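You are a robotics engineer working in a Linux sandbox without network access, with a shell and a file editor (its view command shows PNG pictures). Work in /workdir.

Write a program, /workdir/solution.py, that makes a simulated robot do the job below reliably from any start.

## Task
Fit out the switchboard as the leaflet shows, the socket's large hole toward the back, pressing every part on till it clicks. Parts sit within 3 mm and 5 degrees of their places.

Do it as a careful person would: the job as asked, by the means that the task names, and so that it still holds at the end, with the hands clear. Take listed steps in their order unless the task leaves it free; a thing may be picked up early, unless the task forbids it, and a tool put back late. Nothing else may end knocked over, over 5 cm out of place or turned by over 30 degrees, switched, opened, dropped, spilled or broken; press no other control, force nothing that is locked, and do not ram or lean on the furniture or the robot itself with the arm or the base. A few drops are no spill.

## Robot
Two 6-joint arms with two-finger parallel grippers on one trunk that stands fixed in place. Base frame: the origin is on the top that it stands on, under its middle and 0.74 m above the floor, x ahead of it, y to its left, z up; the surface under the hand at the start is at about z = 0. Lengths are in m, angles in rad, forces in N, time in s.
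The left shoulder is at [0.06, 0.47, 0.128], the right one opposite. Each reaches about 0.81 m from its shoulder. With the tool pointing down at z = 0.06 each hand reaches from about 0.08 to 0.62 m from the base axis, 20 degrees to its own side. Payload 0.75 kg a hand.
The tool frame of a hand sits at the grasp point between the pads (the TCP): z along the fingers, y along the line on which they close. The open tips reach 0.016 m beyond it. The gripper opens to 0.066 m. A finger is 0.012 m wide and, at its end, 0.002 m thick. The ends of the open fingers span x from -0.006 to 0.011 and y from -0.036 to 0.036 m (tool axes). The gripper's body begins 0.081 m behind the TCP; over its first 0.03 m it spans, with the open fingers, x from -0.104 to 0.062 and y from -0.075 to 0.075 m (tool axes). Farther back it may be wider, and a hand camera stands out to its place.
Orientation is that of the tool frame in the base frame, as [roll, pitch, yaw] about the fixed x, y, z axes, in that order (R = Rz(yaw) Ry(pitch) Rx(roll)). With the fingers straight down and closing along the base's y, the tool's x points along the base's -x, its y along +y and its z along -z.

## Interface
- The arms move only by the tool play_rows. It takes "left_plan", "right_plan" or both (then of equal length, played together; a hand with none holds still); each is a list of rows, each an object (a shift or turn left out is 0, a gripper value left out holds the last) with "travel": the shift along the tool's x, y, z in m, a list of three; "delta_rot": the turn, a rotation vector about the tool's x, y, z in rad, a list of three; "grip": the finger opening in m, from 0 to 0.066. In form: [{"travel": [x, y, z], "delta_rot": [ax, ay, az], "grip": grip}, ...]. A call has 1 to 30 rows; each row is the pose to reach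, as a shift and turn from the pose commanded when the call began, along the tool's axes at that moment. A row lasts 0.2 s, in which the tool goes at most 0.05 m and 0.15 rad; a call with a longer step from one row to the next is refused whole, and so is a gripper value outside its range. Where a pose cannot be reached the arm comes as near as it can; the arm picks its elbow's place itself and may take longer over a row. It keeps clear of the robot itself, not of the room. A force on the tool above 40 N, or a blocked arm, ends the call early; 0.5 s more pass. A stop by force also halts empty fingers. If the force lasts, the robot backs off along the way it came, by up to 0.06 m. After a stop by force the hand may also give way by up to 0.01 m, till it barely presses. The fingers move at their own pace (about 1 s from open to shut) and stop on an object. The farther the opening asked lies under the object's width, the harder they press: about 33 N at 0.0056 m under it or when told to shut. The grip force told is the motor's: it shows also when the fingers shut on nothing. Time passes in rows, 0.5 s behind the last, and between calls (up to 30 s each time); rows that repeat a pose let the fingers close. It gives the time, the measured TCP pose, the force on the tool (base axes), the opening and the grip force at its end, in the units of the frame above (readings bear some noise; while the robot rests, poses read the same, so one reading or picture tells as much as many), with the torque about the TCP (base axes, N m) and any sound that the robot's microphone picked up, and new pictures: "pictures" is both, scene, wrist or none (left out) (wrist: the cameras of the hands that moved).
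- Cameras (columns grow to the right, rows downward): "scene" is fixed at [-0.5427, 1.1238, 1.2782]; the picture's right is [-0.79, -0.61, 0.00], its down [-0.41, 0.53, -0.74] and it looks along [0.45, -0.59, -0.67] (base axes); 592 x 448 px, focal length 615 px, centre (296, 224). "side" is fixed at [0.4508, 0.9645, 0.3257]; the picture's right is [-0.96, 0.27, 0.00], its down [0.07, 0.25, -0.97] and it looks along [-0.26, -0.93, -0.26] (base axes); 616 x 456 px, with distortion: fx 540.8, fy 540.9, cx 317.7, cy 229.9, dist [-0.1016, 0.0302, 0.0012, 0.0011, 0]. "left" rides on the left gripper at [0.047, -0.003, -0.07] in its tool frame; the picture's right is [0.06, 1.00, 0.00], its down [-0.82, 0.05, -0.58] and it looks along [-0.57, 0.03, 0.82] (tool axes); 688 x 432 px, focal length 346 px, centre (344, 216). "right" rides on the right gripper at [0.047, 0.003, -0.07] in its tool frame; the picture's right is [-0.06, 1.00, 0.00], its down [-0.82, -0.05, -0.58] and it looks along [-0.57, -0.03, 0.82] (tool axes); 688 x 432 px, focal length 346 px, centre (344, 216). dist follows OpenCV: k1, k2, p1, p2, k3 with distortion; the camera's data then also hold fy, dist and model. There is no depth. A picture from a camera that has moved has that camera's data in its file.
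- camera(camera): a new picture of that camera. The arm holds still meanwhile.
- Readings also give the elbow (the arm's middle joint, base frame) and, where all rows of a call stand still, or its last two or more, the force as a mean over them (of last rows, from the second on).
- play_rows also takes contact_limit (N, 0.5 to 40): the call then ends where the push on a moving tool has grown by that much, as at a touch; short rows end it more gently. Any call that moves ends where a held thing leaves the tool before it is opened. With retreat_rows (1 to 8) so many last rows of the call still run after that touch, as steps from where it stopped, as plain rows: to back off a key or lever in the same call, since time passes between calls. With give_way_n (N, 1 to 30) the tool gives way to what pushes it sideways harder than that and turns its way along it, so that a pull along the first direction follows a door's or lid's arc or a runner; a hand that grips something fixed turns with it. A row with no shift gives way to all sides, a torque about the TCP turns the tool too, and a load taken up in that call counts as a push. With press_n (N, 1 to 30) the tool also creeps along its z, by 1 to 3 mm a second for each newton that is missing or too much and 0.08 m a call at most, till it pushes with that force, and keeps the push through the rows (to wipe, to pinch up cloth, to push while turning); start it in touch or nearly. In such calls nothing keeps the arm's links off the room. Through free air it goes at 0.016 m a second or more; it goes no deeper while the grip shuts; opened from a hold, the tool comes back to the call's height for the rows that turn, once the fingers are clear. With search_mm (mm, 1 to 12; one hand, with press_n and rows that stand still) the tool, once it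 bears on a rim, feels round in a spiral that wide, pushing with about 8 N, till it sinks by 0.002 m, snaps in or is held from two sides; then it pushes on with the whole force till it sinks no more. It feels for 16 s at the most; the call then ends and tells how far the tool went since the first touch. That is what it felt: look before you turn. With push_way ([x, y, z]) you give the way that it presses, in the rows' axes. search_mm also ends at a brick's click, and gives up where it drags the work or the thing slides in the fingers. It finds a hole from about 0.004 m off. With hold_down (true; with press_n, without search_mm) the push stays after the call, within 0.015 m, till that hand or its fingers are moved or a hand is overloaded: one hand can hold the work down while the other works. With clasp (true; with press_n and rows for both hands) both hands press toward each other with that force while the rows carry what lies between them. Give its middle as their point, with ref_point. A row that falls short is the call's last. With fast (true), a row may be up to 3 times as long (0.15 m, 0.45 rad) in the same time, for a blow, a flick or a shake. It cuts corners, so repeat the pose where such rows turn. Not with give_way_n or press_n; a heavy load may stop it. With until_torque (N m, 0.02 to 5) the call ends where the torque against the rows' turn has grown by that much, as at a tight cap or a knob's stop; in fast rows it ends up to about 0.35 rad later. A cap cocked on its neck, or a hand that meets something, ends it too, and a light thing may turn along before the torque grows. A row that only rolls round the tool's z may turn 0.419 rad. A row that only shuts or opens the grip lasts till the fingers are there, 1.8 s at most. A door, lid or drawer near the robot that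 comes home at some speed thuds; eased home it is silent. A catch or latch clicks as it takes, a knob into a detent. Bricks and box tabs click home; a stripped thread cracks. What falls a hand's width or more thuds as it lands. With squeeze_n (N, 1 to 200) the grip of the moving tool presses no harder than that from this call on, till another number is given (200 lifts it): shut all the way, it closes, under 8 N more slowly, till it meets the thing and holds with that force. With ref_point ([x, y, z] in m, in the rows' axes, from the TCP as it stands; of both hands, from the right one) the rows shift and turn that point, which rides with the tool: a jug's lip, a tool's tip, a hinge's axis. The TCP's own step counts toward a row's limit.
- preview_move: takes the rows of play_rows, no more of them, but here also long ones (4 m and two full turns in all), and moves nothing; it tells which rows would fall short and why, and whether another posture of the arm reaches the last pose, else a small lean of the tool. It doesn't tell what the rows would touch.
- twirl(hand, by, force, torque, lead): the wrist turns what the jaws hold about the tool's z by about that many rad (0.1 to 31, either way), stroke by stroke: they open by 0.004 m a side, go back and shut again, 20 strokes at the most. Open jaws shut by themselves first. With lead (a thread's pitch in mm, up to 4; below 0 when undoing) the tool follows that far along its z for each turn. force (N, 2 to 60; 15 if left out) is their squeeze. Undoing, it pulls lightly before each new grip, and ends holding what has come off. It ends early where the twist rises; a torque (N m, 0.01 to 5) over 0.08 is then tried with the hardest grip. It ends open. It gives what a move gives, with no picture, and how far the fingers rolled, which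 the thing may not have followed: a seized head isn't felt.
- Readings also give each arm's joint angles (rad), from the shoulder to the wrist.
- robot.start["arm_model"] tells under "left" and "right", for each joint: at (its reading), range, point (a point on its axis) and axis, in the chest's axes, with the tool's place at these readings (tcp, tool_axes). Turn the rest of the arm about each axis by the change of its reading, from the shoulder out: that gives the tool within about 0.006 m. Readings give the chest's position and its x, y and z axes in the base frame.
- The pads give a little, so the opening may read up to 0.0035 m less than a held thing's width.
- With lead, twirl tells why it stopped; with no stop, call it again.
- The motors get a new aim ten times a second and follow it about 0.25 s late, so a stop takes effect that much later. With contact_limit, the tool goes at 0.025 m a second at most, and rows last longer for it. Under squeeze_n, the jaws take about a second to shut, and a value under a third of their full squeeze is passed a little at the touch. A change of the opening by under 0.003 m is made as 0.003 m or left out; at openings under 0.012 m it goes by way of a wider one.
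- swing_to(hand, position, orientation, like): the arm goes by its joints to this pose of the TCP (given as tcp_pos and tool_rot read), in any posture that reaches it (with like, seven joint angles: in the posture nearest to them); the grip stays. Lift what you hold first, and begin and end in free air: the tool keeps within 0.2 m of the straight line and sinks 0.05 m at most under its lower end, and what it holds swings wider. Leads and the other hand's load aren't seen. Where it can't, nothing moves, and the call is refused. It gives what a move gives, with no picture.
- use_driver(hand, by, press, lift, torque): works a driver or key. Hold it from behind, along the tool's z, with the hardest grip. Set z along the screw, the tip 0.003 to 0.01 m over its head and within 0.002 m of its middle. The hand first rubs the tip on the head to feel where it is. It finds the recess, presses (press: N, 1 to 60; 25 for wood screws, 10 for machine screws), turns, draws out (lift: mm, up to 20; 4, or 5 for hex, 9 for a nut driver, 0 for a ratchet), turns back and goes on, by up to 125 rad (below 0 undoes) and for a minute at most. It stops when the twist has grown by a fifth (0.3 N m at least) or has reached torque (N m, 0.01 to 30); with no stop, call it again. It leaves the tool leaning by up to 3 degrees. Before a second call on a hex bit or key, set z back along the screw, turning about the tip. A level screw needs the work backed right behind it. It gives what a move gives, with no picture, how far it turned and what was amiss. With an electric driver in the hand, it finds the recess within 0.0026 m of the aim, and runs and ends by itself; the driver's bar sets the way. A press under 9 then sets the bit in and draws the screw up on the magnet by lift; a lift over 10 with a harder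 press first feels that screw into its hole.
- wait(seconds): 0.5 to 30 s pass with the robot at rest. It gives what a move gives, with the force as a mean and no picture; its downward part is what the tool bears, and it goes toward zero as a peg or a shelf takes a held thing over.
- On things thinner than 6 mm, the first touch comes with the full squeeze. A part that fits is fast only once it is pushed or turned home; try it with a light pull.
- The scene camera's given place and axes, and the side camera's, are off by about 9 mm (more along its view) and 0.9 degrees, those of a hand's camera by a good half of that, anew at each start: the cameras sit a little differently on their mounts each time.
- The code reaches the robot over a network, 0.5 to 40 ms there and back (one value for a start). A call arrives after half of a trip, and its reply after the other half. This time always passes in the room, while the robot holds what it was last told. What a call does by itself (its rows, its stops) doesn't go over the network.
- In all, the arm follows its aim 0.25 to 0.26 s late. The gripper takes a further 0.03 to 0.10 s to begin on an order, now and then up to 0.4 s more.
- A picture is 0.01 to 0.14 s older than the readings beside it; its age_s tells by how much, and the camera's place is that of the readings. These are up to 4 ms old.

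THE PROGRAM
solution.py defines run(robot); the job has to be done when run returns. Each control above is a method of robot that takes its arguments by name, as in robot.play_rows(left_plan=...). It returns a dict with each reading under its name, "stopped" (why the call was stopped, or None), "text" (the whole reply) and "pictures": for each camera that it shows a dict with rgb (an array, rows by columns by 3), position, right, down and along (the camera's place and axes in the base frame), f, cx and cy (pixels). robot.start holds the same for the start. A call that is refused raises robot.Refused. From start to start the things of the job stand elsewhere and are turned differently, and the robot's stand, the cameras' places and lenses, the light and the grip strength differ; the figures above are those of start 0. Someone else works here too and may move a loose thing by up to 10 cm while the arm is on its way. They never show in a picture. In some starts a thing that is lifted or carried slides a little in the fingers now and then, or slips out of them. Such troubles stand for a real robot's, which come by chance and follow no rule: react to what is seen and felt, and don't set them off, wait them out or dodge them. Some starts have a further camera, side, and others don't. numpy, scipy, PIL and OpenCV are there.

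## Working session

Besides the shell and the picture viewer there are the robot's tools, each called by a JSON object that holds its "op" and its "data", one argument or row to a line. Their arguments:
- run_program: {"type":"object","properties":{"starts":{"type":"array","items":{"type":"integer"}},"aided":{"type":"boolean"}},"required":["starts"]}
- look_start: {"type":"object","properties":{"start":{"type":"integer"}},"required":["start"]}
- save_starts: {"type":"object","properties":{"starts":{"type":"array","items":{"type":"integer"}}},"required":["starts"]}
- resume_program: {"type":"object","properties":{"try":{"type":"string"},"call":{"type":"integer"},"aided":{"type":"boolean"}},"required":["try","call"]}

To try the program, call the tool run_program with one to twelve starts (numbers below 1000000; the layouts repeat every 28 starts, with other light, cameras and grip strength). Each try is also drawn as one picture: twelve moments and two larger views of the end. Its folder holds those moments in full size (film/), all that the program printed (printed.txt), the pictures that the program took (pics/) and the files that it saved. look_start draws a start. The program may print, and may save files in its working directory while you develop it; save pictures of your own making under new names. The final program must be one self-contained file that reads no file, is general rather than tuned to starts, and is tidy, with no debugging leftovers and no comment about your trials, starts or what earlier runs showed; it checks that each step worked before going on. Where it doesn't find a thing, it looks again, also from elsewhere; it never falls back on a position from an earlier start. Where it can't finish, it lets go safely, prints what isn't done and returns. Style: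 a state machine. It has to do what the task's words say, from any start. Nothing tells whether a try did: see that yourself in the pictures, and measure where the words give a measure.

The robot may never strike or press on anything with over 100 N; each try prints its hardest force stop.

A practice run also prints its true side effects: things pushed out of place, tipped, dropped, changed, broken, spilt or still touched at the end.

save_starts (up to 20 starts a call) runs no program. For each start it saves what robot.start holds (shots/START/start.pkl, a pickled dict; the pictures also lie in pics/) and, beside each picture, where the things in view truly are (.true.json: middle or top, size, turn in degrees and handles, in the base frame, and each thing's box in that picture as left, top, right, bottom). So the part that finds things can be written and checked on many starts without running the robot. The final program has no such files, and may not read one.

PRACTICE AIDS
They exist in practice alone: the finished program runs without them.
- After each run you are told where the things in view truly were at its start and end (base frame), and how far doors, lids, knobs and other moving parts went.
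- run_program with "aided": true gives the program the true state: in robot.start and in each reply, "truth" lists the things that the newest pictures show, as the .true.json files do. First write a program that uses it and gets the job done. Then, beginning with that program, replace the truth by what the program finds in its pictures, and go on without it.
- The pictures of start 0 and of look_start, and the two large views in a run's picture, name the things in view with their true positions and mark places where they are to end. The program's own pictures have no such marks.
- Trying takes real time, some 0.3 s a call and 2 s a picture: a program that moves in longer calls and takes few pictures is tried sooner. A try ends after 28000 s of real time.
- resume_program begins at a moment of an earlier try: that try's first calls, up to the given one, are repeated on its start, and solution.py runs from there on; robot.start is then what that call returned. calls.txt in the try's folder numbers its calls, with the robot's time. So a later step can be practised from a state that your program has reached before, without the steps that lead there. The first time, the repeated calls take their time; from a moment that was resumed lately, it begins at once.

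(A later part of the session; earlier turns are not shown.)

{"op": "run_program", "data": {
  "starts": [51,56,57,61,62,63,64,65],
  "aided": true
}}

```text
start 51: the program ran to its end; ended at 1759 s after 986 calls; force stops 1, the hardest at 40 N; side effects: none; picture: runs/028_start51/film.png
truly, at the start (base frame, m): switchboard box middle [0.293, 0.007, 0.019], turned -90.0 degrees; red main switch middle [0.2, 0.365, 0.011], turned 180.0 degrees; black fuse base middle [0.319, -0.416, 0.011], turned -92.0 degrees; orange neon indicator middle [0.253, 0.203, 0.02], turned -90.0 degrees; white switch module middle [0.253, -0.137, 0.02], turned -90.0 degrees; grey fan regulator middle [0.179, -0.272, 0.018], turned 111.0 degrees; three pin socket module middle [0.253, 0.267, 0.019], turned -90.0 degrees; white switch module middle [0.251, 0.328, 0.017], turned -129.0 degrees; white switch module middle [0.348, 0.155, 0.02], turned -90.0 degrees; white switch module middle [0.402, -0.148, 0.012], turned 2.0 degrees; green bell push middle [0.253, -0.188, 0.021], turned -90.0 degrees; china fuse carrier middle [0.253, 0.153, 0.017], turned -90.0 degrees; black regulator knob middle [0.162, -0.378, 0.008], turned 127.0 degrees; gold cover frame middle [0.39, 0.358, 0.01], turned 20.0 degrees; gold cover frame middle [0.35, -0.283, 0.011], turned -90.0 degrees; right module board middle [0.303, -0.253, 0.003], turned -90.0 degrees
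truly, at the end (base frame, m): switchboard box middle [0.293, 0.007, 0.019], turned -90.0 degrees; red main switch middle [0.331, 0.063, 0.037], turned 90.0 degrees; black fuse base middle [0.331, 0.041, 0.036], turned -90.0 degrees; orange neon indicator middle [0.331, 0.018, 0.037], turned 90.0 degrees; white switch module middle [0.331, -0.004, 0.037], turned -90.0 degrees; grey fan regulator middle [0.331, -0.038, 0.041], turned -90.0 degrees; three pin socket module middle [0.255, 0.052, 0.036], turned -90.0 degrees; white switch module middle [0.255, 0.018, 0.038], turned 90.0 degrees; white switch module middle [0.255, -0.004, 0.037], turned -90.0 degrees; white switch module middle [0.255, -0.027, 0.038], turned -90.0 degrees; green bell push middle [0.255, -0.049, 0.038], turned -90.0 degrees; china fuse carrier middle [0.331, 0.041, 0.051], turned -90.0 degrees; black regulator knob middle [0.331, -0.038, 0.056], turned -89.0 degrees; gold cover frame middle [0.255, 0.007, 0.043], turned -90.0 degrees; gold cover frame middle [0.331, 0.007, 0.043], turned 90.0 degrees; left module board middle [0.303, 0.267, 0.003], turned -90.0 degrees
step 1: the main has left the fingers
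step 2: the base has left the fingers
step 2: the base does not lie as it seemed to
step 2: the base is not where it was seen
step 3: the neon has left the fingers
step 5: dropped
step 5: the right arm was stopped
step 5: the regulator is not where it was seen
step 6: dropped
step 7: dropped
step 9: the switch has left the fingers
step 10: dropped
step 13: the frame has left the fingers
step 14: the left arm was stopped
the switchboard is fitted out

start 56: the program ran to its end; ended at 2771 s after 1478 calls; force stops 0; side effects: sb speed is still touched; picture: runs/028_start56/film.png
truly, at the start (base frame, m): switchboard box middle [0.293, 0.007, 0.019], turned -90.0 degrees; red main switch middle [0.253, 0.331, 0.02], turned -90.0 degrees; black fuse base middle [0.253, -0.239, 0.019], turned -90.0 degrees; orange neon indicator middle [0.253, 0.203, 0.02], turned -90.0 degrees; white switch module middle [0.253, -0.137, 0.02], turned -90.0 degrees; grey fan regulator middle [0.253, -0.302, 0.024], turned -90.0 degrees; three pin socket module middle [0.253, 0.267, 0.019], turned -90.0 degrees; white switch module middle [0.237, 0.373, 0.017], turned -96.0 degrees; white switch module middle [0.348, 0.155, 0.02], turned -90.0 degrees; white switch module middle [0.401, -0.154, 0.013], turned -9.0 degrees; green bell push middle [0.253, -0.188, 0.021], turned -90.0 degrees; china fuse carrier middle [0.351, 0.249, 0.014], turned 9.0 degrees; black regulator knob middle [0.167, -0.383, 0.008], turned 27.0 degrees; gold cover frame middle [0.373, 0.411, 0.009], turned -114.0 degrees; gold cover frame middle [0.38, -0.354, 0.009], turned -94.0 degrees; switchboard leaflet middle [0.534, 0.043, 0.133], turned -89.0 degrees
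truly, at the end (base frame, m): switchboard box middle [0.294, 0.008, 0.019], turned -90.0 degrees; red main switch middle [0.332, 0.064, 0.037], turned 90.0 degrees; black fuse base middle [0.332, 0.042, 0.036], turned -90.0 degrees; orange neon indicator middle [0.332, 0.019, 0.037], turned 90.0 degrees; white switch module middle [0.332, -0.032, 0.043], turned -90.0 degrees; grey fan regulator middle [0.337, -0.029, 0.086], turned 89.0 degrees; three pin socket module middle [0.253, 0.267, 0.019], turned -90.0 degrees; white switch module middle [0.237, 0.373, 0.017], turned -96.0 degrees; white switch module middle [0.348, 0.155, 0.02], turned -90.0 degrees; white switch module middle [0.332, -0.003, 0.037], turned -90.0 degrees; green bell push middle [0.253, -0.187, 0.021], turned -90.0 degrees; china fuse carrier middle [0.351, 0.249, 0.014], turned 9.0 degrees; black regulator knob middle [0.167, -0.383, 0.008], turned 27.0 degrees; gold cover frame middle [0.373, 0.411, 0.009], turned -114.0 degrees; gold cover frame middle [0.381, -0.354, 0.009], turned -94.0 degrees; switchboard leaflet middle [0.534, 0.043, 0.133], turned -89.0 degrees
step 1: the main has left the fingers
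step 2: dropped
step 3: the neon has left the fingers
step 4: dropped
step 5: the regulator has left the fingers
step 5: the right arm was stopped

start 57: the program ran to its end; ended at 1878 s after 1097 calls; force stops 0; side effects: none; picture: runs/028_start57/film.png
truly, at the start (base frame, m): switchboard box middle [0.293, 0.013, 0.019], turned -92.0 degrees; red main switch middle [0.219, 0.362, 0.014], turned 178.0 degrees; black fuse base middle [0.246, -0.232, 0.019], turned -92.0 degrees; orange neon indicator middle [0.259, 0.21, 0.02], turned -92.0 degrees; white switch module middle [0.249, -0.13, 0.02], turned -92.0 degrees; grey fan regulator middle [0.168, -0.305, 0.018], turned 132.0 degrees; three pin socket module middle [0.26, 0.274, 0.019], turned -92.0 degrees; white switch module middle [0.321, 0.416, 0.015], turned 88.0 degrees; white switch module middle [0.234, 0.423, 0.013], turned 82.0 degrees; white switch module middle [0.401, -0.136, 0.011], turned -3.0 degrees; green bell push middle [0.248, -0.181, 0.021], turned -92.0 degrees; china fuse carrier middle [0.257, 0.16, 0.017], turned -92.0 degrees; black regulator knob middle [0.204, -0.379, 0.012], turned 151.0 degrees; gold cover frame middle [0.358, 0.301, 0.011], turned -92.0 degrees; gold cover frame middle [0.376, -0.369, 0.008], turned -112.0 degrees; right module board middle [0.296, -0.247, 0.003], turned -92.0 degrees
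truly, at the end (base frame, m): switchboard box middle [0.293, 0.013, 0.019], turned -92.0 degrees; red main switch middle [0.333, 0.068, 0.037], turned 89.0 degrees; black fuse base middle [0.332, 0.046, 0.036], turned 88.0 degrees; orange neon indicator middle [0.332, 0.023, 0.038], turned 88.0 degrees; white switch module middle [0.331, 0.001, 0.037], turned 88.0 degrees; grey fan regulator middle [0.33, -0.033, 0.041], turned -92.0 degrees; three pin socket module middle [0.256, 0.059, 0.036], turned -92.0 degrees; white switch module middle [0.256, 0.025, 0.037], turned -92.0 degrees; white switch module middle [0.255, 0.003, 0.038], turned -92.0 degrees; white switch module middle [0.255, -0.02, 0.037], turned -92.0 degrees; green bell push middle [0.254, -0.042, 0.038], turned 89.0 degrees; china fuse carrier middle [0.332, 0.046, 0.051], turned -92.0 degrees; black regulator knob middle [0.33, -0.033, 0.056], turned -27.0 degrees; gold cover frame middle [0.255, 0.014, 0.043], turned -92.0 degrees; gold cover frame middle [0.331, 0.012, 0.043], turned -92.0 degrees; left module board middle [0.311, 0.274, 0.003], turned -92.0 degrees
step 1: the main has left the fingers
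step 3: the neon does not lie as it seemed to
step 3: the neon is not where it was seen
step 6: the socket has left the fingers
step 7: the fingers did not close on the switch as they should
step 7: dropped
step 7: the switch does not enter
step 8: the switch has left the fingers
step 10: dropped
step 11: dropped
step 12: the carrier has left the fingers
step 13: dropped
the switchboard is fitted out

start 61: the program ran to its end; ended at 1316 s after 774 calls; force stops 0; side effects: none; picture: runs/028_start61/film.png
truly, at the start (base frame, m): switchboard box middle [0.293, 0.007, 0.019], turned -90.0 degrees; red main switch middle [0.253, 0.331, 0.02], turned -90.0 degrees; black fuse base middle [0.253, -0.239, 0.019], turned -90.0 degrees; orange neon indicator middle [0.253, 0.203, 0.02], turned -90.0 degrees; white switch module middle [0.253, -0.137, 0.02], turned -90.0 degrees; grey fan regulator middle [0.144, -0.296, 0.018], turned 172.0 degrees; three pin socket module middle [0.253, 0.267, 0.019], turned -90.0 degrees; white switch module middle [0.243, 0.413, 0.015], turned 90.0 degrees; white switch module middle [0.348, 0.155, 0.02], turned -90.0 degrees; white switch module middle [0.4, -0.158, 0.015], turned 32.0 degrees; green bell push middle [0.253, -0.188, 0.021], turned -90.0 degrees; china fuse carrier middle [0.253, 0.153, 0.017], turned -90.0 degrees; black regulator knob middle [0.283, -0.394, 0.012], turned 9.0 degrees; gold cover frame middle [0.35, 0.297, 0.011], turned -90.0 degrees; gold cover frame middle [0.347, -0.391, 0.01], turned 90.0 degrees; right module board middle [0.303, -0.253, 0.003], turned -90.0 degrees
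truly, at the end (base frame, m): switchboard box middle [0.293, 0.007, 0.019], turned -90.0 degrees; red main switch middle [0.331, 0.063, 0.037], turned -90.0 degrees; black fuse base middle [0.331, 0.041, 0.036], turned 90.0 degrees; orange neon indicator middle [0.331, 0.018, 0.038], turned 90.0 degrees; white switch module middle [0.255, -0.004, 0.037], turned -90.0 degrees; grey fan regulator middle [0.331, -0.038, 0.041], turned 90.0 degrees; three pin socket module middle [0.255, 0.052, 0.036], turned -90.0 degrees; white switch module middle [0.255, -0.027, 0.038], turned -90.0 degrees; white switch module middle [0.255, 0.018, 0.037], turned -90.0 degrees; white switch module middle [0.331, -0.004, 0.037], turned 90.0 degrees; green bell push middle [0.255, -0.049, 0.038], turned -90.0 degrees; china fuse carrier middle [0.331, 0.041, 0.051], turned 90.0 degrees; black regulator knob middle [0.331, -0.038, 0.056], turned 153.0 degrees; gold cover frame middle [0.255, 0.007, 0.043], turned -90.0 degrees; gold cover frame middle [0.331, 0.007, 0.043], turned -90.0 degrees; left module board middle [0.303, 0.267, 0.003], turned -90.0 degrees
step 4: dropped
step 7: the switch has left the fingers
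step 9: the switch has left the fingers
step 14: dropped
step 14: no frame is in sight
the switchboard is fitted out

start 62: the program ran to its end; ended at 1462 s after 878 calls; force stops 0; side effects: none; picture: runs/028_start62/film.png
truly, at the start (base frame, m): switchboard box middle [0.293, 0.007, 0.019], turned -90.0 degrees; red main switch middle [0.278, 0.332, 0.017], turned 3.0 degrees; black fuse base middle [0.22, -0.244, 0.019], turned 77.0 degrees; orange neon indicator middle [0.253, 0.203, 0.02], turned -90.0 degrees; white switch module middle [0.253, -0.137, 0.02], turned -90.0 degrees; grey fan regulator middle [0.115, -0.286, 0.018], turned -63.0 degrees; three pin socket module middle [0.253, 0.267, 0.019], turned -90.0 degrees; white switch module middle [0.24, 0.412, 0.015], turned 58.0 degrees; white switch module middle [0.348, 0.155, 0.02], turned -90.0 degrees; white switch module middle [0.348, -0.141, 0.02], turned -90.0 degrees; green bell push middle [0.253, -0.188, 0.021], turned -90.0 degrees; china fuse carrier middle [0.253, 0.153, 0.017], turned -90.0 degrees; black regulator knob middle [0.184, -0.408, 0.008], turned -115.0 degrees; gold cover frame middle [0.358, 0.389, 0.011], turned 97.0 degrees; gold cover frame middle [0.381, -0.342, 0.009], turned -91.0 degrees; right module board middle [0.303, -0.253, 0.003], turned -90.0 degrees
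truly, at the end (base frame, m): switchboard box middle [0.293, 0.007, 0.019], turned -90.0 degrees; red main switch middle [0.331, 0.063, 0.037], turned 90.0 degrees; black fuse base middle [0.331, 0.041, 0.036], turned -90.0 degrees; orange neon indicator middle [0.331, 0.018, 0.037], turned -90.0 degrees; white switch module middle [0.331, -0.004, 0.037], turned 90.0 degrees; grey fan regulator middle [0.331, -0.038, 0.041], turned 90.0 degrees; three pin socket module middle [0.255, 0.052, 0.036], turned -90.0 degrees; white switch module middle [0.255, 0.018, 0.037], turned 90.0 degrees; white switch module middle [0.255, -0.004, 0.037], turned -90.0 degrees; white switch module middle [0.255, -0.027, 0.037], turned -90.0 degrees; green bell push middle [0.255, -0.049, 0.038], turned -90.0 degrees; china fuse carrier middle [0.331, 0.041, 0.051], turned -89.0 degrees; black regulator knob middle [0.331, -0.038, 0.056], turned 67.0 degrees; gold cover frame middle [0.255, 0.007, 0.043], turned 90.0 degrees; gold cover frame middle [0.331, 0.007, 0.043], turned -90.0 degrees; left module board middle [0.302, 0.266, 0.003], turned -90.0 degrees
step 1: the main has left the fingers
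step 3: the neon has left the fingers
step 4: the switch has left the fingers
step 6: dropped
step 6: the socket is not where it was seen
step 7: dropped
step 12: the carrier has left the fingers
step 13: the frame has left the fingers
step 14: the frame has left the fingers
the switchboard is fitted out

start 63: the program ran to its end; ended at 1649 s after 947 calls; force stops 0; side effects: none; picture: runs/028_start63/film.png
truly, at the start (base frame, m): switchboard box middle [0.293, 0.007, 0.019], turned -90.0 degrees; red main switch middle [0.225, 0.398, 0.017], turned -64.0 degrees; black fuse base middle [0.253, -0.239, 0.019], turned -90.0 degrees; orange neon indicator middle [0.253, 0.203, 0.02], turned -90.0 degrees; white switch module middle [0.253, -0.137, 0.02], turned -90.0 degrees; grey fan regulator middle [0.134, -0.286, 0.018], turned -68.0 degrees; three pin socket module middle [0.253, 0.267, 0.019], turned -90.0 degrees; white switch module middle [0.279, 0.406, 0.016], turned 115.0 degrees; white switch module middle [0.348, 0.155, 0.02], turned -90.0 degrees; white switch module middle [0.402, -0.142, 0.012], turned -1.0 degrees; green bell push middle [0.394, -0.226, 0.016], turned 12.0 degrees; china fuse carrier middle [0.253, 0.153, 0.017], turned -90.0 degrees; black regulator knob middle [0.128, -0.357, 0.008], turned 113.0 degrees; gold cover frame middle [0.35, 0.297, 0.011], turned -90.0 degrees; gold cover frame middle [0.357, -0.36, 0.011], turned -150.0 degrees; right module board middle [0.303, -0.253, 0.003], turned -90.0 degrees
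truly, at the end (base frame, m): switchboard box middle [0.293, 0.007, 0.019], turned -90.0 degrees; red main switch middle [0.331, 0.063, 0.037], turned 90.0 degrees; black fuse base middle [0.331, 0.04, 0.036], turned 90.0 degrees; orange neon indicator middle [0.331, 0.018, 0.037], turned 90.0 degrees; white switch module middle [0.255, -0.004, 0.037], turned 89.0 degrees; grey fan regulator middle [0.331, -0.038, 0.041], turned 90.0 degrees; three pin socket module middle [0.255, 0.052, 0.036], turned -90.0 degrees; white switch module middle [0.255, -0.027, 0.037], turned -90.0 degrees; white switch module middle [0.255, 0.018, 0.038], turned 90.0 degrees; white switch module middle [0.331, -0.004, 0.037], turned 90.0 degrees; green bell push middle [0.255, -0.049, 0.038], turned 90.0 degrees; china fuse carrier middle [0.331, 0.04, 0.051], turned 90.0 degrees; black regulator knob middle [0.331, -0.038, 0.056], turned -24.0 degrees; gold cover frame middle [0.255, 0.007, 0.043], turned -90.0 degrees; gold cover frame middle [0.331, 0.007, 0.043], turned 90.0 degrees; left module board middle [0.303, 0.267, 0.003], turned -90.0 degrees
step 1: dropped
step 2: dropped
step 2: the base is not where it was seen
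step 4: the switch has left the fingers
step 5: the regulator has left the fingers
step 6: the socket has left the fingers
step 7: dropped
step 8: the switch is not where it was seen
step 9: the switch has left the fingers
step 11: the knob has left the fingers
the switchboard is fitted out

start 64: the program ran to its end; ended at 1754 s after 990 calls; force stops 0; side effects: none; picture: runs/028_start64/film.png
truly, at the start (base frame, m): switchboard box middle [0.293, 0.007, 0.019], turned -90.0 degrees; red main switch middle [0.253, 0.331, 0.02], turned -90.0 degrees; black fuse base middle [0.253, -0.239, 0.019], turned -90.0 degrees; orange neon indicator middle [0.253, 0.203, 0.02], turned -90.0 degrees; white switch module middle [0.4, -0.188, 0.014], turned 0.0 degrees; grey fan regulator middle [0.122, -0.351, 0.018], turned 80.0 degrees; three pin socket module middle [0.253, 0.267, 0.019], turned -90.0 degrees; white switch module middle [0.226, 0.399, 0.017], turned 136.0 degrees; white switch module middle [0.348, 0.155, 0.02], turned -90.0 degrees; white switch module middle [0.375, -0.254, 0.017], turned 91.0 degrees; green bell push middle [0.253, -0.188, 0.021], turned -90.0 degrees; china fuse carrier middle [0.253, 0.153, 0.017], turned -90.0 degrees; black regulator knob middle [0.253, -0.367, 0.014], turned -90.0 degrees; gold cover frame middle [0.35, 0.297, 0.011], turned -90.0 degrees; gold cover frame middle [0.372, -0.391, 0.008], turned 38.0 degrees; switchboard leaflet middle [0.523, 0.068, 0.133], turned -94.0 degrees
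truly, at the end (base frame, m): switchboard box middle [0.293, 0.007, 0.019], turned -90.0 degrees; red main switch middle [0.331, 0.063, 0.038], turned 90.0 degrees; black fuse base middle [0.331, 0.041, 0.036], turned 90.0 degrees; orange neon indicator middle [0.331, 0.018, 0.037], turned 90.0 degrees; white switch module middle [0.331, -0.004, 0.037], turned -90.0 degrees; grey fan regulator middle [0.331, -0.038, 0.041], turned -90.0 degrees; three pin socket module middle [0.255, 0.052, 0.036], turned -90.0 degrees; white switch module middle [0.255, 0.018, 0.037], turned 90.0 degrees; white switch module middle [0.255, -0.027, 0.037], turned 90.0 degrees; white switch module middle [0.255, -0.004, 0.037], turned -90.0 degrees; green bell push middle [0.255, -0.049, 0.038], turned -90.0 degrees; china fuse carrier middle [0.332, 0.041, 0.051], turned 90.0 degrees; black regulator knob middle [0.331, -0.038, 0.056], turned 73.0 degrees; gold cover frame middle [0.255, 0.007, 0.043], turned -90.0 degrees; gold cover frame middle [0.331, 0.007, 0.043], turned -90.0 degrees; left module board middle [0.303, 0.267, 0.003], turned -90.0 degrees
step 1: dropped
step 2: dropped
step 6: the socket is not where it was seen
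step 6: the left arm was stopped
step 6: the socket has left the fingers
step 8: the switch has left the fingers
step 9: no switch is in sight
step 9: the switch has left the fingers
step 12: the carrier has left the fingers
step 13: the frame has left the fingers
the switchboard is fitted out

start 65: the program ran to its end; ended at 1588 s after 928 calls; force stops 0; side effects: none; picture: runs/028_start65/film.png
truly, at the start (base frame, m): switchboard box middle [0.245, -0.001, 0.019], turned -91.0 degrees; red main switch middle [0.21, 0.323, 0.02], turned -91.0 degrees; black fuse base middle [0.201, -0.247, 0.019], turned -91.0 degrees; orange neon indicator middle [0.208, 0.195, 0.02], turned -91.0 degrees; white switch module middle [0.203, -0.145, 0.02], turned -91.0 degrees; grey fan regulator middle [0.152, -0.313, 0.021], turned 174.0 degrees; three pin socket module middle [0.209, 0.259, 0.019], turned -91.0 degrees; white switch module middle [0.211, 0.375, 0.02], turned -91.0 degrees; white switch module middle [0.302, 0.146, 0.02], turned -91.0 degrees; white switch module middle [0.345, -0.158, 0.015], turned 24.0 degrees; green bell push middle [0.202, -0.196, 0.021], turned -91.0 degrees; china fuse carrier middle [0.207, 0.145, 0.017], turned -91.0 degrees; black regulator knob middle [0.156, -0.382, 0.011], turned 1.0 degrees; gold cover frame middle [0.337, 0.395, 0.009], turned -158.0 degrees; gold cover frame middle [0.327, -0.361, 0.011], turned -139.0 degrees; switchboard leaflet middle [0.522, 0.088, 0.133], turned -87.0 degrees
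truly, at the end (base frame, m): switchboard box middle [0.245, -0.001, 0.019], turned -91.0 degrees; red main switch middle [0.284, 0.054, 0.038], turned -91.0 degrees; black fuse base middle [0.284, 0.032, 0.036], turned -91.0 degrees; orange neon indicator middle [0.283, 0.009, 0.037], turned -91.0 degrees; white switch module middle [0.283, -0.013, 0.037], turned -91.0 degrees; grey fan regulator middle [0.282, -0.047, 0.041], turned -91.0 degrees; three pin socket module middle [0.208, 0.044, 0.036], turned -91.0 degrees; white switch module middle [0.207, 0.011, 0.037], turned -91.0 degrees; white switch module middle [0.207, -0.012, 0.037], turned -91.0 degrees; white switch module middle [0.206, -0.034, 0.037], turned -91.0 degrees; green bell push middle [0.206, -0.057, 0.038], turned -91.0 degrees; china fuse carrier middle [0.284, 0.032, 0.051], turned -91.0 degrees; black regulator knob middle [0.282, -0.047, 0.056], turned -116.0 degrees; gold cover frame middle [0.207, -0.001, 0.043], turned 89.0 degrees; gold cover frame middle [0.283, -0.002, 0.043], turned -91.0 degrees; left module board middle [0.259, 0.258, 0.003], turned -91.0 degrees
step 1: dropped
step 3: dropped
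step 4: dropped
step 5: dropped
step 5: the fingers did not close on the regulator as they should
step 9: the switch has left the fingers
step 11: the knob has left the fingers
the switchboard is fitted out
```

```bash
cd /workdir/dev; L=$(grep -n "FORCED DROP switch" ../runs/028_start56/notes.txt | head -1 | cut -d: -f1); sed -n "$L,\$p" ../runs/028_start56/notes.txt | grep -v "examine\|near \|box \[" | head -95 | cut -c1-190; echo ...; tail -28 ../runs/028_start56/notes.txt | cut -c1-150
```

```text
[341]    FORCED DROP switch 0.0 [316.3 -50.1 145.3] tilt 2
[341] TROUBLE dropped
[341] == RECOVER 3 switch right t=623 wall=826
[343]    LOST at [316.3 -50.1 145.3]
[343] == SEARCH 3 switch right t=626 wall=828
[351]    loose frame(378,405 t1 0.55) frame(382,-361 t5 0.52) socket(258,260 t4 0.75) regulator(257,-306 t12 0.76) switch(402,-158 t84 0.77) bell(253,-193 t4 0.67) switch(356,148 t0 0.75) sw
[351] == SEARCH_BOX 3 switch right t=0 wall=847
[353]    strays []
[355]    strays []
[357]    strays []
[357] == CHOOSE 3 switch right t=0 wall=871
[357] == INSPECT 3 switch right t=0 wall=871
[360]    close switch [ 404.4 -158.9   13. ] tilt 103 share 0.70 met 0.91 | true switch [-3.4  4.9 -0. ] t104 y-9
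[360] == PLAN 3 switch right t=0 wall=881
[360]    plan cost 35.4 (here 1.0, direct inf)
[361] == PICK 3 switch right t=678 wall=898
[363]    second look [-1.1  0.4  0.5  1.2  1.6 -0.1] 0.89
[366]    at grasp [ 1.7 -0.2 -0.8  0.1 -0.3 -0. ] 59.0
[367]    width 43.8 45.0
[368] == CARRY 3 switch right t=691 wall=911
[369]    hold [ 0.9  0.   0.4 -0.2  7.   0.2] 0.98 | true switch [-2.6  5.1 -0.3] t102 y-8
[369] == SET_DOWN 3 switch right t=0 wall=912
[372]    hold [ 0.   0.  -0.1 -0.1 -0.2  0.2] 0.98 | true switch [-0.9  0.1 -1.8] t88 y11
[374]    put down [-0.5  0.7  1.1  0.5  0.5  0.2] [ 2.  -1.3 16.4]
[378] == INSPECT 3 switch right t=708 wall=935
[381]    close switch [ 165.9 -183.7   12.9] tilt 84 share 0.78 met 0.97 | true switch [-0.9 -1.3 -1.9] t84 y-1
[381] == PLAN 3 switch right t=0 wall=942
[381]    plan cost 20.3 (here 2.2, direct inf)
[382] == PICK 3 switch right t=722 wall=957
[384]    second look [-4.7  3.7  1.7  0.5  2.1 -0.1] 0.96
[387]    at grasp [-0.3 -0.1 -1.1  0.   0.4  0.3] 59.0
[388]    width 43.9 45.0
[389] == CARRY 3 switch right t=734 wall=970
[390]    hold [-0.8  0.  -0.3  0.  -0.1  0. ] 0.99 | true switch [ 3.  -4.5 -4.8] t83 y2
[390] == SET_DOWN 3 switch right t=0 wall=971
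[393]    hold [-0.2  0.1  0.4  0.  -0.1  0. ] 0.97 | true switch [-1.9  5.3 -0.1] t3 y-60
[395]    put down [ 0.3  1.2  0.2  0.7 -0.2 -0. ] [-2.  -2.3  7.4]
[399] == INSPECT 3 switch right t=752 wall=997
[403]    close switch [ 346.3 -204.4   20.3] tilt 0 share 0.90 met 0.99 | true switch [-3.3  5.4 -0.3] t0 y-60
[403] == PLAN 3 switch right t=0 wall=1006
[403]    plan cost 3.4 (here 0.5, direct 3.4)
[404] == PICK 3 switch right t=761 wall=1007
[406]    second look [-0.6  1.5  0.7  0.1  0.1  0.1] 0.87
[409]    at grasp [ 0.9 -0.7  0.8 -0.1 -0.3 -0.3] 59.0
[410]    width 43.9 45.0
[411] == CARRY 3 switch right t=771 wall=1018
[412]    hold [-0.8 -0.   0.7  0.  -0.1 -0. ] 0.99 | true switch [-2.   3.6 -0.5] t0 y-61
[412] == ALIGN 3 switch right t=0 wall=1019
[415]    hold [ 0.1 -0.  -0.1  0.   0.  -0. ] 0.97 | true switch [-2.2  5.5  2. ] t0 y-90
[415] == INSERT 3 switch right t=0 wall=1029
[417]    hold [ 0.  -0.  -0.1  0.  -0.1 -0. ] 0.91 | true switch [-2.5  5.1  1.4] t1 y-90
[420]    peck [ 0.5 -0.3] [-0.6  0.1 12. ] from [-0.2 -1.3 17.7  1.3  0.3 -0.1] [0.8 1.5 2.4]
[421] == INSERT 3 switch right t=785 wall=1042
[423]    hold [ 0. -0. -0.  0.  0. -0.] 0.94 | true switch [-2.   4.5  2. ] t1 y-90
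[429]    peck [ 0.7 -0.7] [ 1.3  1.  14. ] from [-0.1 -1.4 18.9  1.2  0.  -0.1] [ 2.   1.5 13.1]
[430] == INSERT 3 switch right t=795 wall=1062
[432]    hold [ 0.1 -0.   0.2 -0.   1.6  0. ] 0.96 | true switch [-2.9  4.4  2. ] t0 y-90
[435]    peck [ 0.5 -1.1] [-0.7 -0.6 11.1] from [-0.4 -1.2 20.2  1.6  0.1 -0.1] [1.  2.6 4.2]
[436]    edge 0 [-0.8 -0.7  5.1] [-1.3 -2.8  5.8]
[437] == PRESS 3 switch right t=804 wall=1077
[438]    push 0 [-0.4  0.9  3.4  0.  -0.3  0.1] [-5.2 -8.1  5.6]
[439]    push 4 [-0.4  1.1  3.2  0.  -0.3  0.1] [ 1.1  1.  13.8]
[440]    push 8 [-0.5  1.1  3.   0.  -0.3  0.1] [ 0.4 -0.5 14.4]
[441]    heard snap
[441]    push 12 [-0.4  1.4 -1.6 -0.1 -0.1  0.1] [-2.  -1.5 13.5]
[445] == VERIFY 3 switch right t=812 wall=1089
[447]    seated [-0.1  3.2 -0.8 -0.2  0.   0. ] 0.88 | true switch [-2.9  5.5  0.5] t0 y-90
[447] == CHOOSE 3 switch right t=0 wall=1091
[447] == INSPECT 4 regulator right t=0 wall=1091
[450]    close regulator [ 255.4 -304.9   26.1] tilt 0 share 0.88 met 0.98 | true regulator [-2.4  3.9 -2.1] t0 y-90
[452]    square 0.738 0.524 view 43 heading 90 | true regulator [-2.4  3.9 -2.1] t0 y-90
[452] == PLAN 4 regulator right t=0 wall=1107
[452]    plan cost 3.4 (here 0.9, direct 3.4)
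[453] == PICK 4 regulator right t=829 wall=1108
[455]    second look [ 0.   1.3  0.4  0.1  0.1 -0. ] 0.89
[459]    at grasp [-0.1 -1.2  0.7 -0.1  0.   0.3] 59.0
[460]    width 43.9 45.0
[461] == CARRY 4 regulator right t=843 wall=1123
[462]    hold [-1.2 -0.1  1.1  0.  -0.2  0.2] 0.81 | true regulator [-1.7  2.7 -2.7] t0 y-90
[462] == ALIGN 4 regulator right t=0 wall=1124
[465]    hold [ 0.  -0.1  0.1 -0.  -0.1  0.2] 0.75 | true regulator [-2.6  4.7  1.4] t0 y-90
[465] == INSERT 4 regulator right t=0 wall=1135
[467]    hold [-0.  -0.1 -0.  -0.  -0.3  0.2] 0.74 | true regulator [-2.5  3.9  0.6] t3 y-91
[476]    peck [ 0.5 -0.3] [-10.7   2.2  37.3] from [ 1.5  6.9 38.8  3.7 -1.7  0.3] [-0.6  1.6 25.7]
[477] == INSERT 4 regulator right t=873 wall=1176
[479]    hold [ 1.4 -0.2 -1.   0.4 11.6 -0.1] 0.78 | true regulator [-2.6  4.6  1.6] t10 y-90
[488]    peck [ 1. -1.] [-10.7   3.3  39.2] from [ 2.5  7.5 40.2  4.2 -1.7  0.1] [-0.1  2.3 28.6]
[489] == INSERT 4 regulator right t=896 wall=1216
[491]    hold [ 0.8 -0.2 -1.1  0.5  9.7 -0.1] 0.84 | true regulator [-2.4  3.  -0. ] t7 y-90
[500]    peck [ 1.8 -1.4] [-10.    3.   39.7] from [ 1.4  6.  40.3  3.8 -1.6  0.2] [-3.4 -0.7 25.4]
[501] == INSERT 4 regulator right t=919 wall=1256
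[503]    hold [ 0.7 -0.  -0.9  0.3  9.4 -0.2] 0.82 | true regulator [-2.   2.3 -0.4] t6 y-91
[512]    peck [ 2.  -1.9] [-8.2  2.8 40.4] from [ 1.5  4.6 40.6  3.8 -1.5 -0. ] [-5.3 -4.8 23.4]
[513] == INSERT 4 regulator right t=942 wall=1296
[515]    hold [ 0.5 -0.  -0.9  0.2  7.8 -0.2] 0.81 | true regulator [-1.7  2.  -1.3] t5 y-91
...
[1432]    hold [ 0.2 -0.1 -0.4  0.3  4.4  0.1] 0.77 | true regulator [-2.5  3.5  0.8] t3 y89
[1432]    box [ 0.1  0.2  0.2  0.  -0.4  0. ] 0.95
[1434]    near [-5.5  4.8]
[1437]    near [-7.8  5.1]
[1440]    near [-6.4  4.1]
[1441]    peck [ 2. -2.] [-6.9  3.5 39.5] from [ 2.   4.  39.9  3.8 -1.6  0.2] [-4.3 -4.5 27.4]
[1442] == INSERT 4 regulator right t=2702 wall=4092
[1444]    hold [ 0.2  0.  -0.8  0.3  4.6 -0.1] 0.79 | true regulator [-2.3  3.4  0.6] t2 y89
[1444]    box [ 0.   0.2  0.3  0.2 -0.4  0. ] 0.95
[1446]    near [-6.1  3.6]
[1449]    near [-5.9  3.4]
[1452]    near [-8.4  5.6]
[1453]    peck [ 2. -2.] [-8.   4.2 40.4] from [ 3.5  6.1 40.5  4.4 -1.5 -0.5] [-3.2 -2.2 27.2]
[1454] == INSERT 4 regulator right t=2725 wall=4131
[1456]    hold [ 0.2  0.1 -0.6  0.4  4.4 -0.3] 0.80 | true regulator [-2.5  2.2  0.2] t2 y89
[1456]    box [ 0.   0.8  0.6  0.2 -0.5  0. ] 0.93
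[1458]    near [-5.8  4.9]
[1461]    near [-7.5  4.7]
[1464]    near [-8.   4.1]
[1465]    peck [ 2. -2.] [-7.6  3.1 40.3] from [ 2.1  5.6 40.6  4.1 -1.6 -0.1] [-5.1 -4.6 26.4]
[1466] == INSERT 4 regulator right t=2748 wall=4170
[1468]    hold [ 0.1  0.  -0.5  0.4  4.  -0.3] 0.80 | true regulator [-2.   2.2 -0.1] t1 y89
[1468]    box [-0.2  0.4  0.9  0.2 -0.5 -0. ] 0.91
[1470]    near [-7.6  5.6]
[1473]    near [-7.8  5.3]
[1476]    near [-8.2  5. ]
[1477]    peck [ 2. -2.] [-8.4  4.3 40.1] from [ 2.9  5.8 40.5  3.9 -1.3 -0.6] [-2.9 -3.1 25.5]
[1478] == INSERT 4 regulator right t=2770 wall=4213
```

```bash
cd /workdir/dev; for r in 028_start51 028_start64 028_start56 027_start44 027_start60; do echo "#### $r"; grep -B7 -A11 "STOP" ../runs/$r/notes.txt | grep "^\[\|out of reach\|joint angles\|force:" | grep -v examine | cut -c1-200; done
```

```text
#### 028_start51
[397]    close regulator [ 177.5 -216.5   15.4] tilt 155 share 0.82 met 0.81 | true regulator [-0.5 -1.5  1.6] t154 y-145
[399]    square 0.801 0.574 view 43 heading -140 | true regulator [-0.5 -1.5  1.6] t154 y-145
[399] == PLAN 4 regulator right t=0 wall=982
[399]    plan cost 56.2 (here 4.7, direct inf)
[400] == PICK 4 regulator right t=762 wall=1001
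[402]    second look [0.7 0.9 0.2 2.1 0.  0.2] 0.85
[408]    at grasp [ 0.8 -0.9  3.6 -0.2  0.7 -1.8] 53.0
[409]    STOP stopped in row 1 (right hand): the force on the tool passed its limit at 40 N (the readings are from after the stop); the commanded pose is now the measured one t: 776.7
left_wrist_force: [0.3, -0.4, -0.7]
left_mean force: [-0.07, 0.12, 0.02]
left_gripper_force: 0.0
left_joint angles: [0.161, -0.262, 0.0, 1.813, -0.021, 1.574, 0.168]
[929] == PICK 13 frame left t=1669 wall=2186
[931]    second look [ 1.   0.6  1.4  0.1  2.5 -0.3] 0.91
[934]    at grasp [ 0.5  0.1 -0.4  0.1 -0.2  0. ] 66.0
[935]    width 56.800000000000004 58.0
[936] == CARRY 13 frame left t=1679 wall=2195
[937]    hold [-1.2  0.1 -0.5 -0.2  0.3  0.1] 0.86 | true frame [ 1.2 -3.7  2.2] t4 y20
[937] == ALIGN 13 frame left t=0 wall=2197
[938]    STOP stopped in row 11 (left hand): the held thing left the tool; the commanded pose is now the measured one t: 1683.8
left_wrist_force: [1.3, -0.4, 0.4]
left_gripper_force: 25.8
left_joint angles: [0.735, 0.262, 0.0, 1.632, -0.007, 1.258, 0.145]
#### 028_start64
[409]    close socket [284.7 314.5  19.2] tilt 0 share 0.85 met 0.99 | true socket [-1.7 -0.5 -0.2] t0 y-89
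[409] == PLAN 5 socket left t=0 wall=1001
[409]    plan cost 3.1 (here 0.8, direct 3.1)
[410] == PICK 5 socket left t=765 wall=1003
[412]    second look [-0.1 -0.2 -0.5  0.2  0.2 -0. ] 0.88
[416]    at grasp [-0.7 -0.6 -0.6 -0.1 -0.  -0.1] 59.0
[417]    width 43.7 45.0
[418]    STOP stopped in row 6 (left hand): the held thing left the tool; the commanded pose is now the measured one t: 776.0
left_wrist_force: [0.9, -0.5, 0.7]
left_gripper_force: 26.0
left_joint angles: [0.609, -0.141, 0.0, 2.243, 0.026, 1.047, -0.977]
right_wrist_force: [
#### 028_start56
[1113]    square 0.745 0.564 view 30 heading -180 | true regulator [-1.1 -0.7 -1.9] t0 y0
[1113] == PLAN 4 regulator right t=0 wall=3096
[1113]    plan cost 3.0 (here 0.5, direct 3.0)
[1114] == PICK 4 regulator right t=2080 wall=3097
[1116]    second look [-0.   0.5  0.4  0.1 -0.1 -0.1] 0.93
[1119]    at grasp [-0.3 -0.  -1.3 -0.   0.3 -0. ] 59.0
[1120]    width 43.9 45.0
[1121]    STOP stopped in row 6 (right hand): the held thing left the tool; the commanded pose is now the measured one t: 2090.0
left_wrist_force: [-0.2, 0.1, 1.2]
left_gripper_force: 0.1
left_joint angles: [0.159, -0.267, 0.0, 1.831, -0.072, 1.595, 0.101]
right_wrist_force:
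#### 027_start44
[506] == PICK 7 switch left t=884 wall=1179
[508]    second look [-0.3  2.3 -0.5 -1.1  0.   0.1] 0.95
[511]    at grasp [ 1.2  1.  -0.2  0.3 -0.2  0.2] 59.0
[512]    width 43.9 45.0
[513] == CARRY 7 switch left t=898 wall=1195
[514]    hold [ 1.6  0.  -0.2 -0.1 -1.2  0.1] 0.98 | true switch [ 1.5 -1.1  0.4] t0 y-90
[514] == ALIGN 7 switch left t=0 wall=1196
[516]    STOP stopped in row 5 (left hand): the held thing left the tool; the commanded pose is now the measured one t: 906.5
left_wrist_force: [1.5, -3.3, 1.5]
left_gripper_force: 25.8
left_joint angles: [1.227, 0.595, 0.0, 1.08, -0.079, 1.45, -0.459]
right_wrist_force: 
#### 027_start60
[253] == PICK 2 neon left t=484 wall=637
[255]    second look [-1.3  0.7  2.4  0.2  0.4 -0.2] 0.91
[258]    at grasp [-0.4  0.6 -0.6  0.1 -0.2 -0. ] 59.0
[259]    width 43.9 45.0
[260] == CARRY 2 neon left t=495 wall=650
[261]    hold [ 0.5 -0.1 -0.4 -0.   0.4 -0.1] 0.93 | true neon [-3.3  1.4 -0.3] t180 y29
[261] == SET_DOWN 2 neon left t=0 wall=652
[263]    STOP stopped in row 10 (left hand): the held thing left the tool; the commanded pose is now the measured one t: 505.0
left_wrist_force: [1.2, -1.0, 3.4]
left_gripper_force: 0.1
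left_joint angles: [0.937, 0.251, 0.0, 2.122, 0.646, 1.45, -2.564]
right_wrist_force: [0
```

```bash
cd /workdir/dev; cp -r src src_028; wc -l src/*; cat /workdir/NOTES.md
```

```text
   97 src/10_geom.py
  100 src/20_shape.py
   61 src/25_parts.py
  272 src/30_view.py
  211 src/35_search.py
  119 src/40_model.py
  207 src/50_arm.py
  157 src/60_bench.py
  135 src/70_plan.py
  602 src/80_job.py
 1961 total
```

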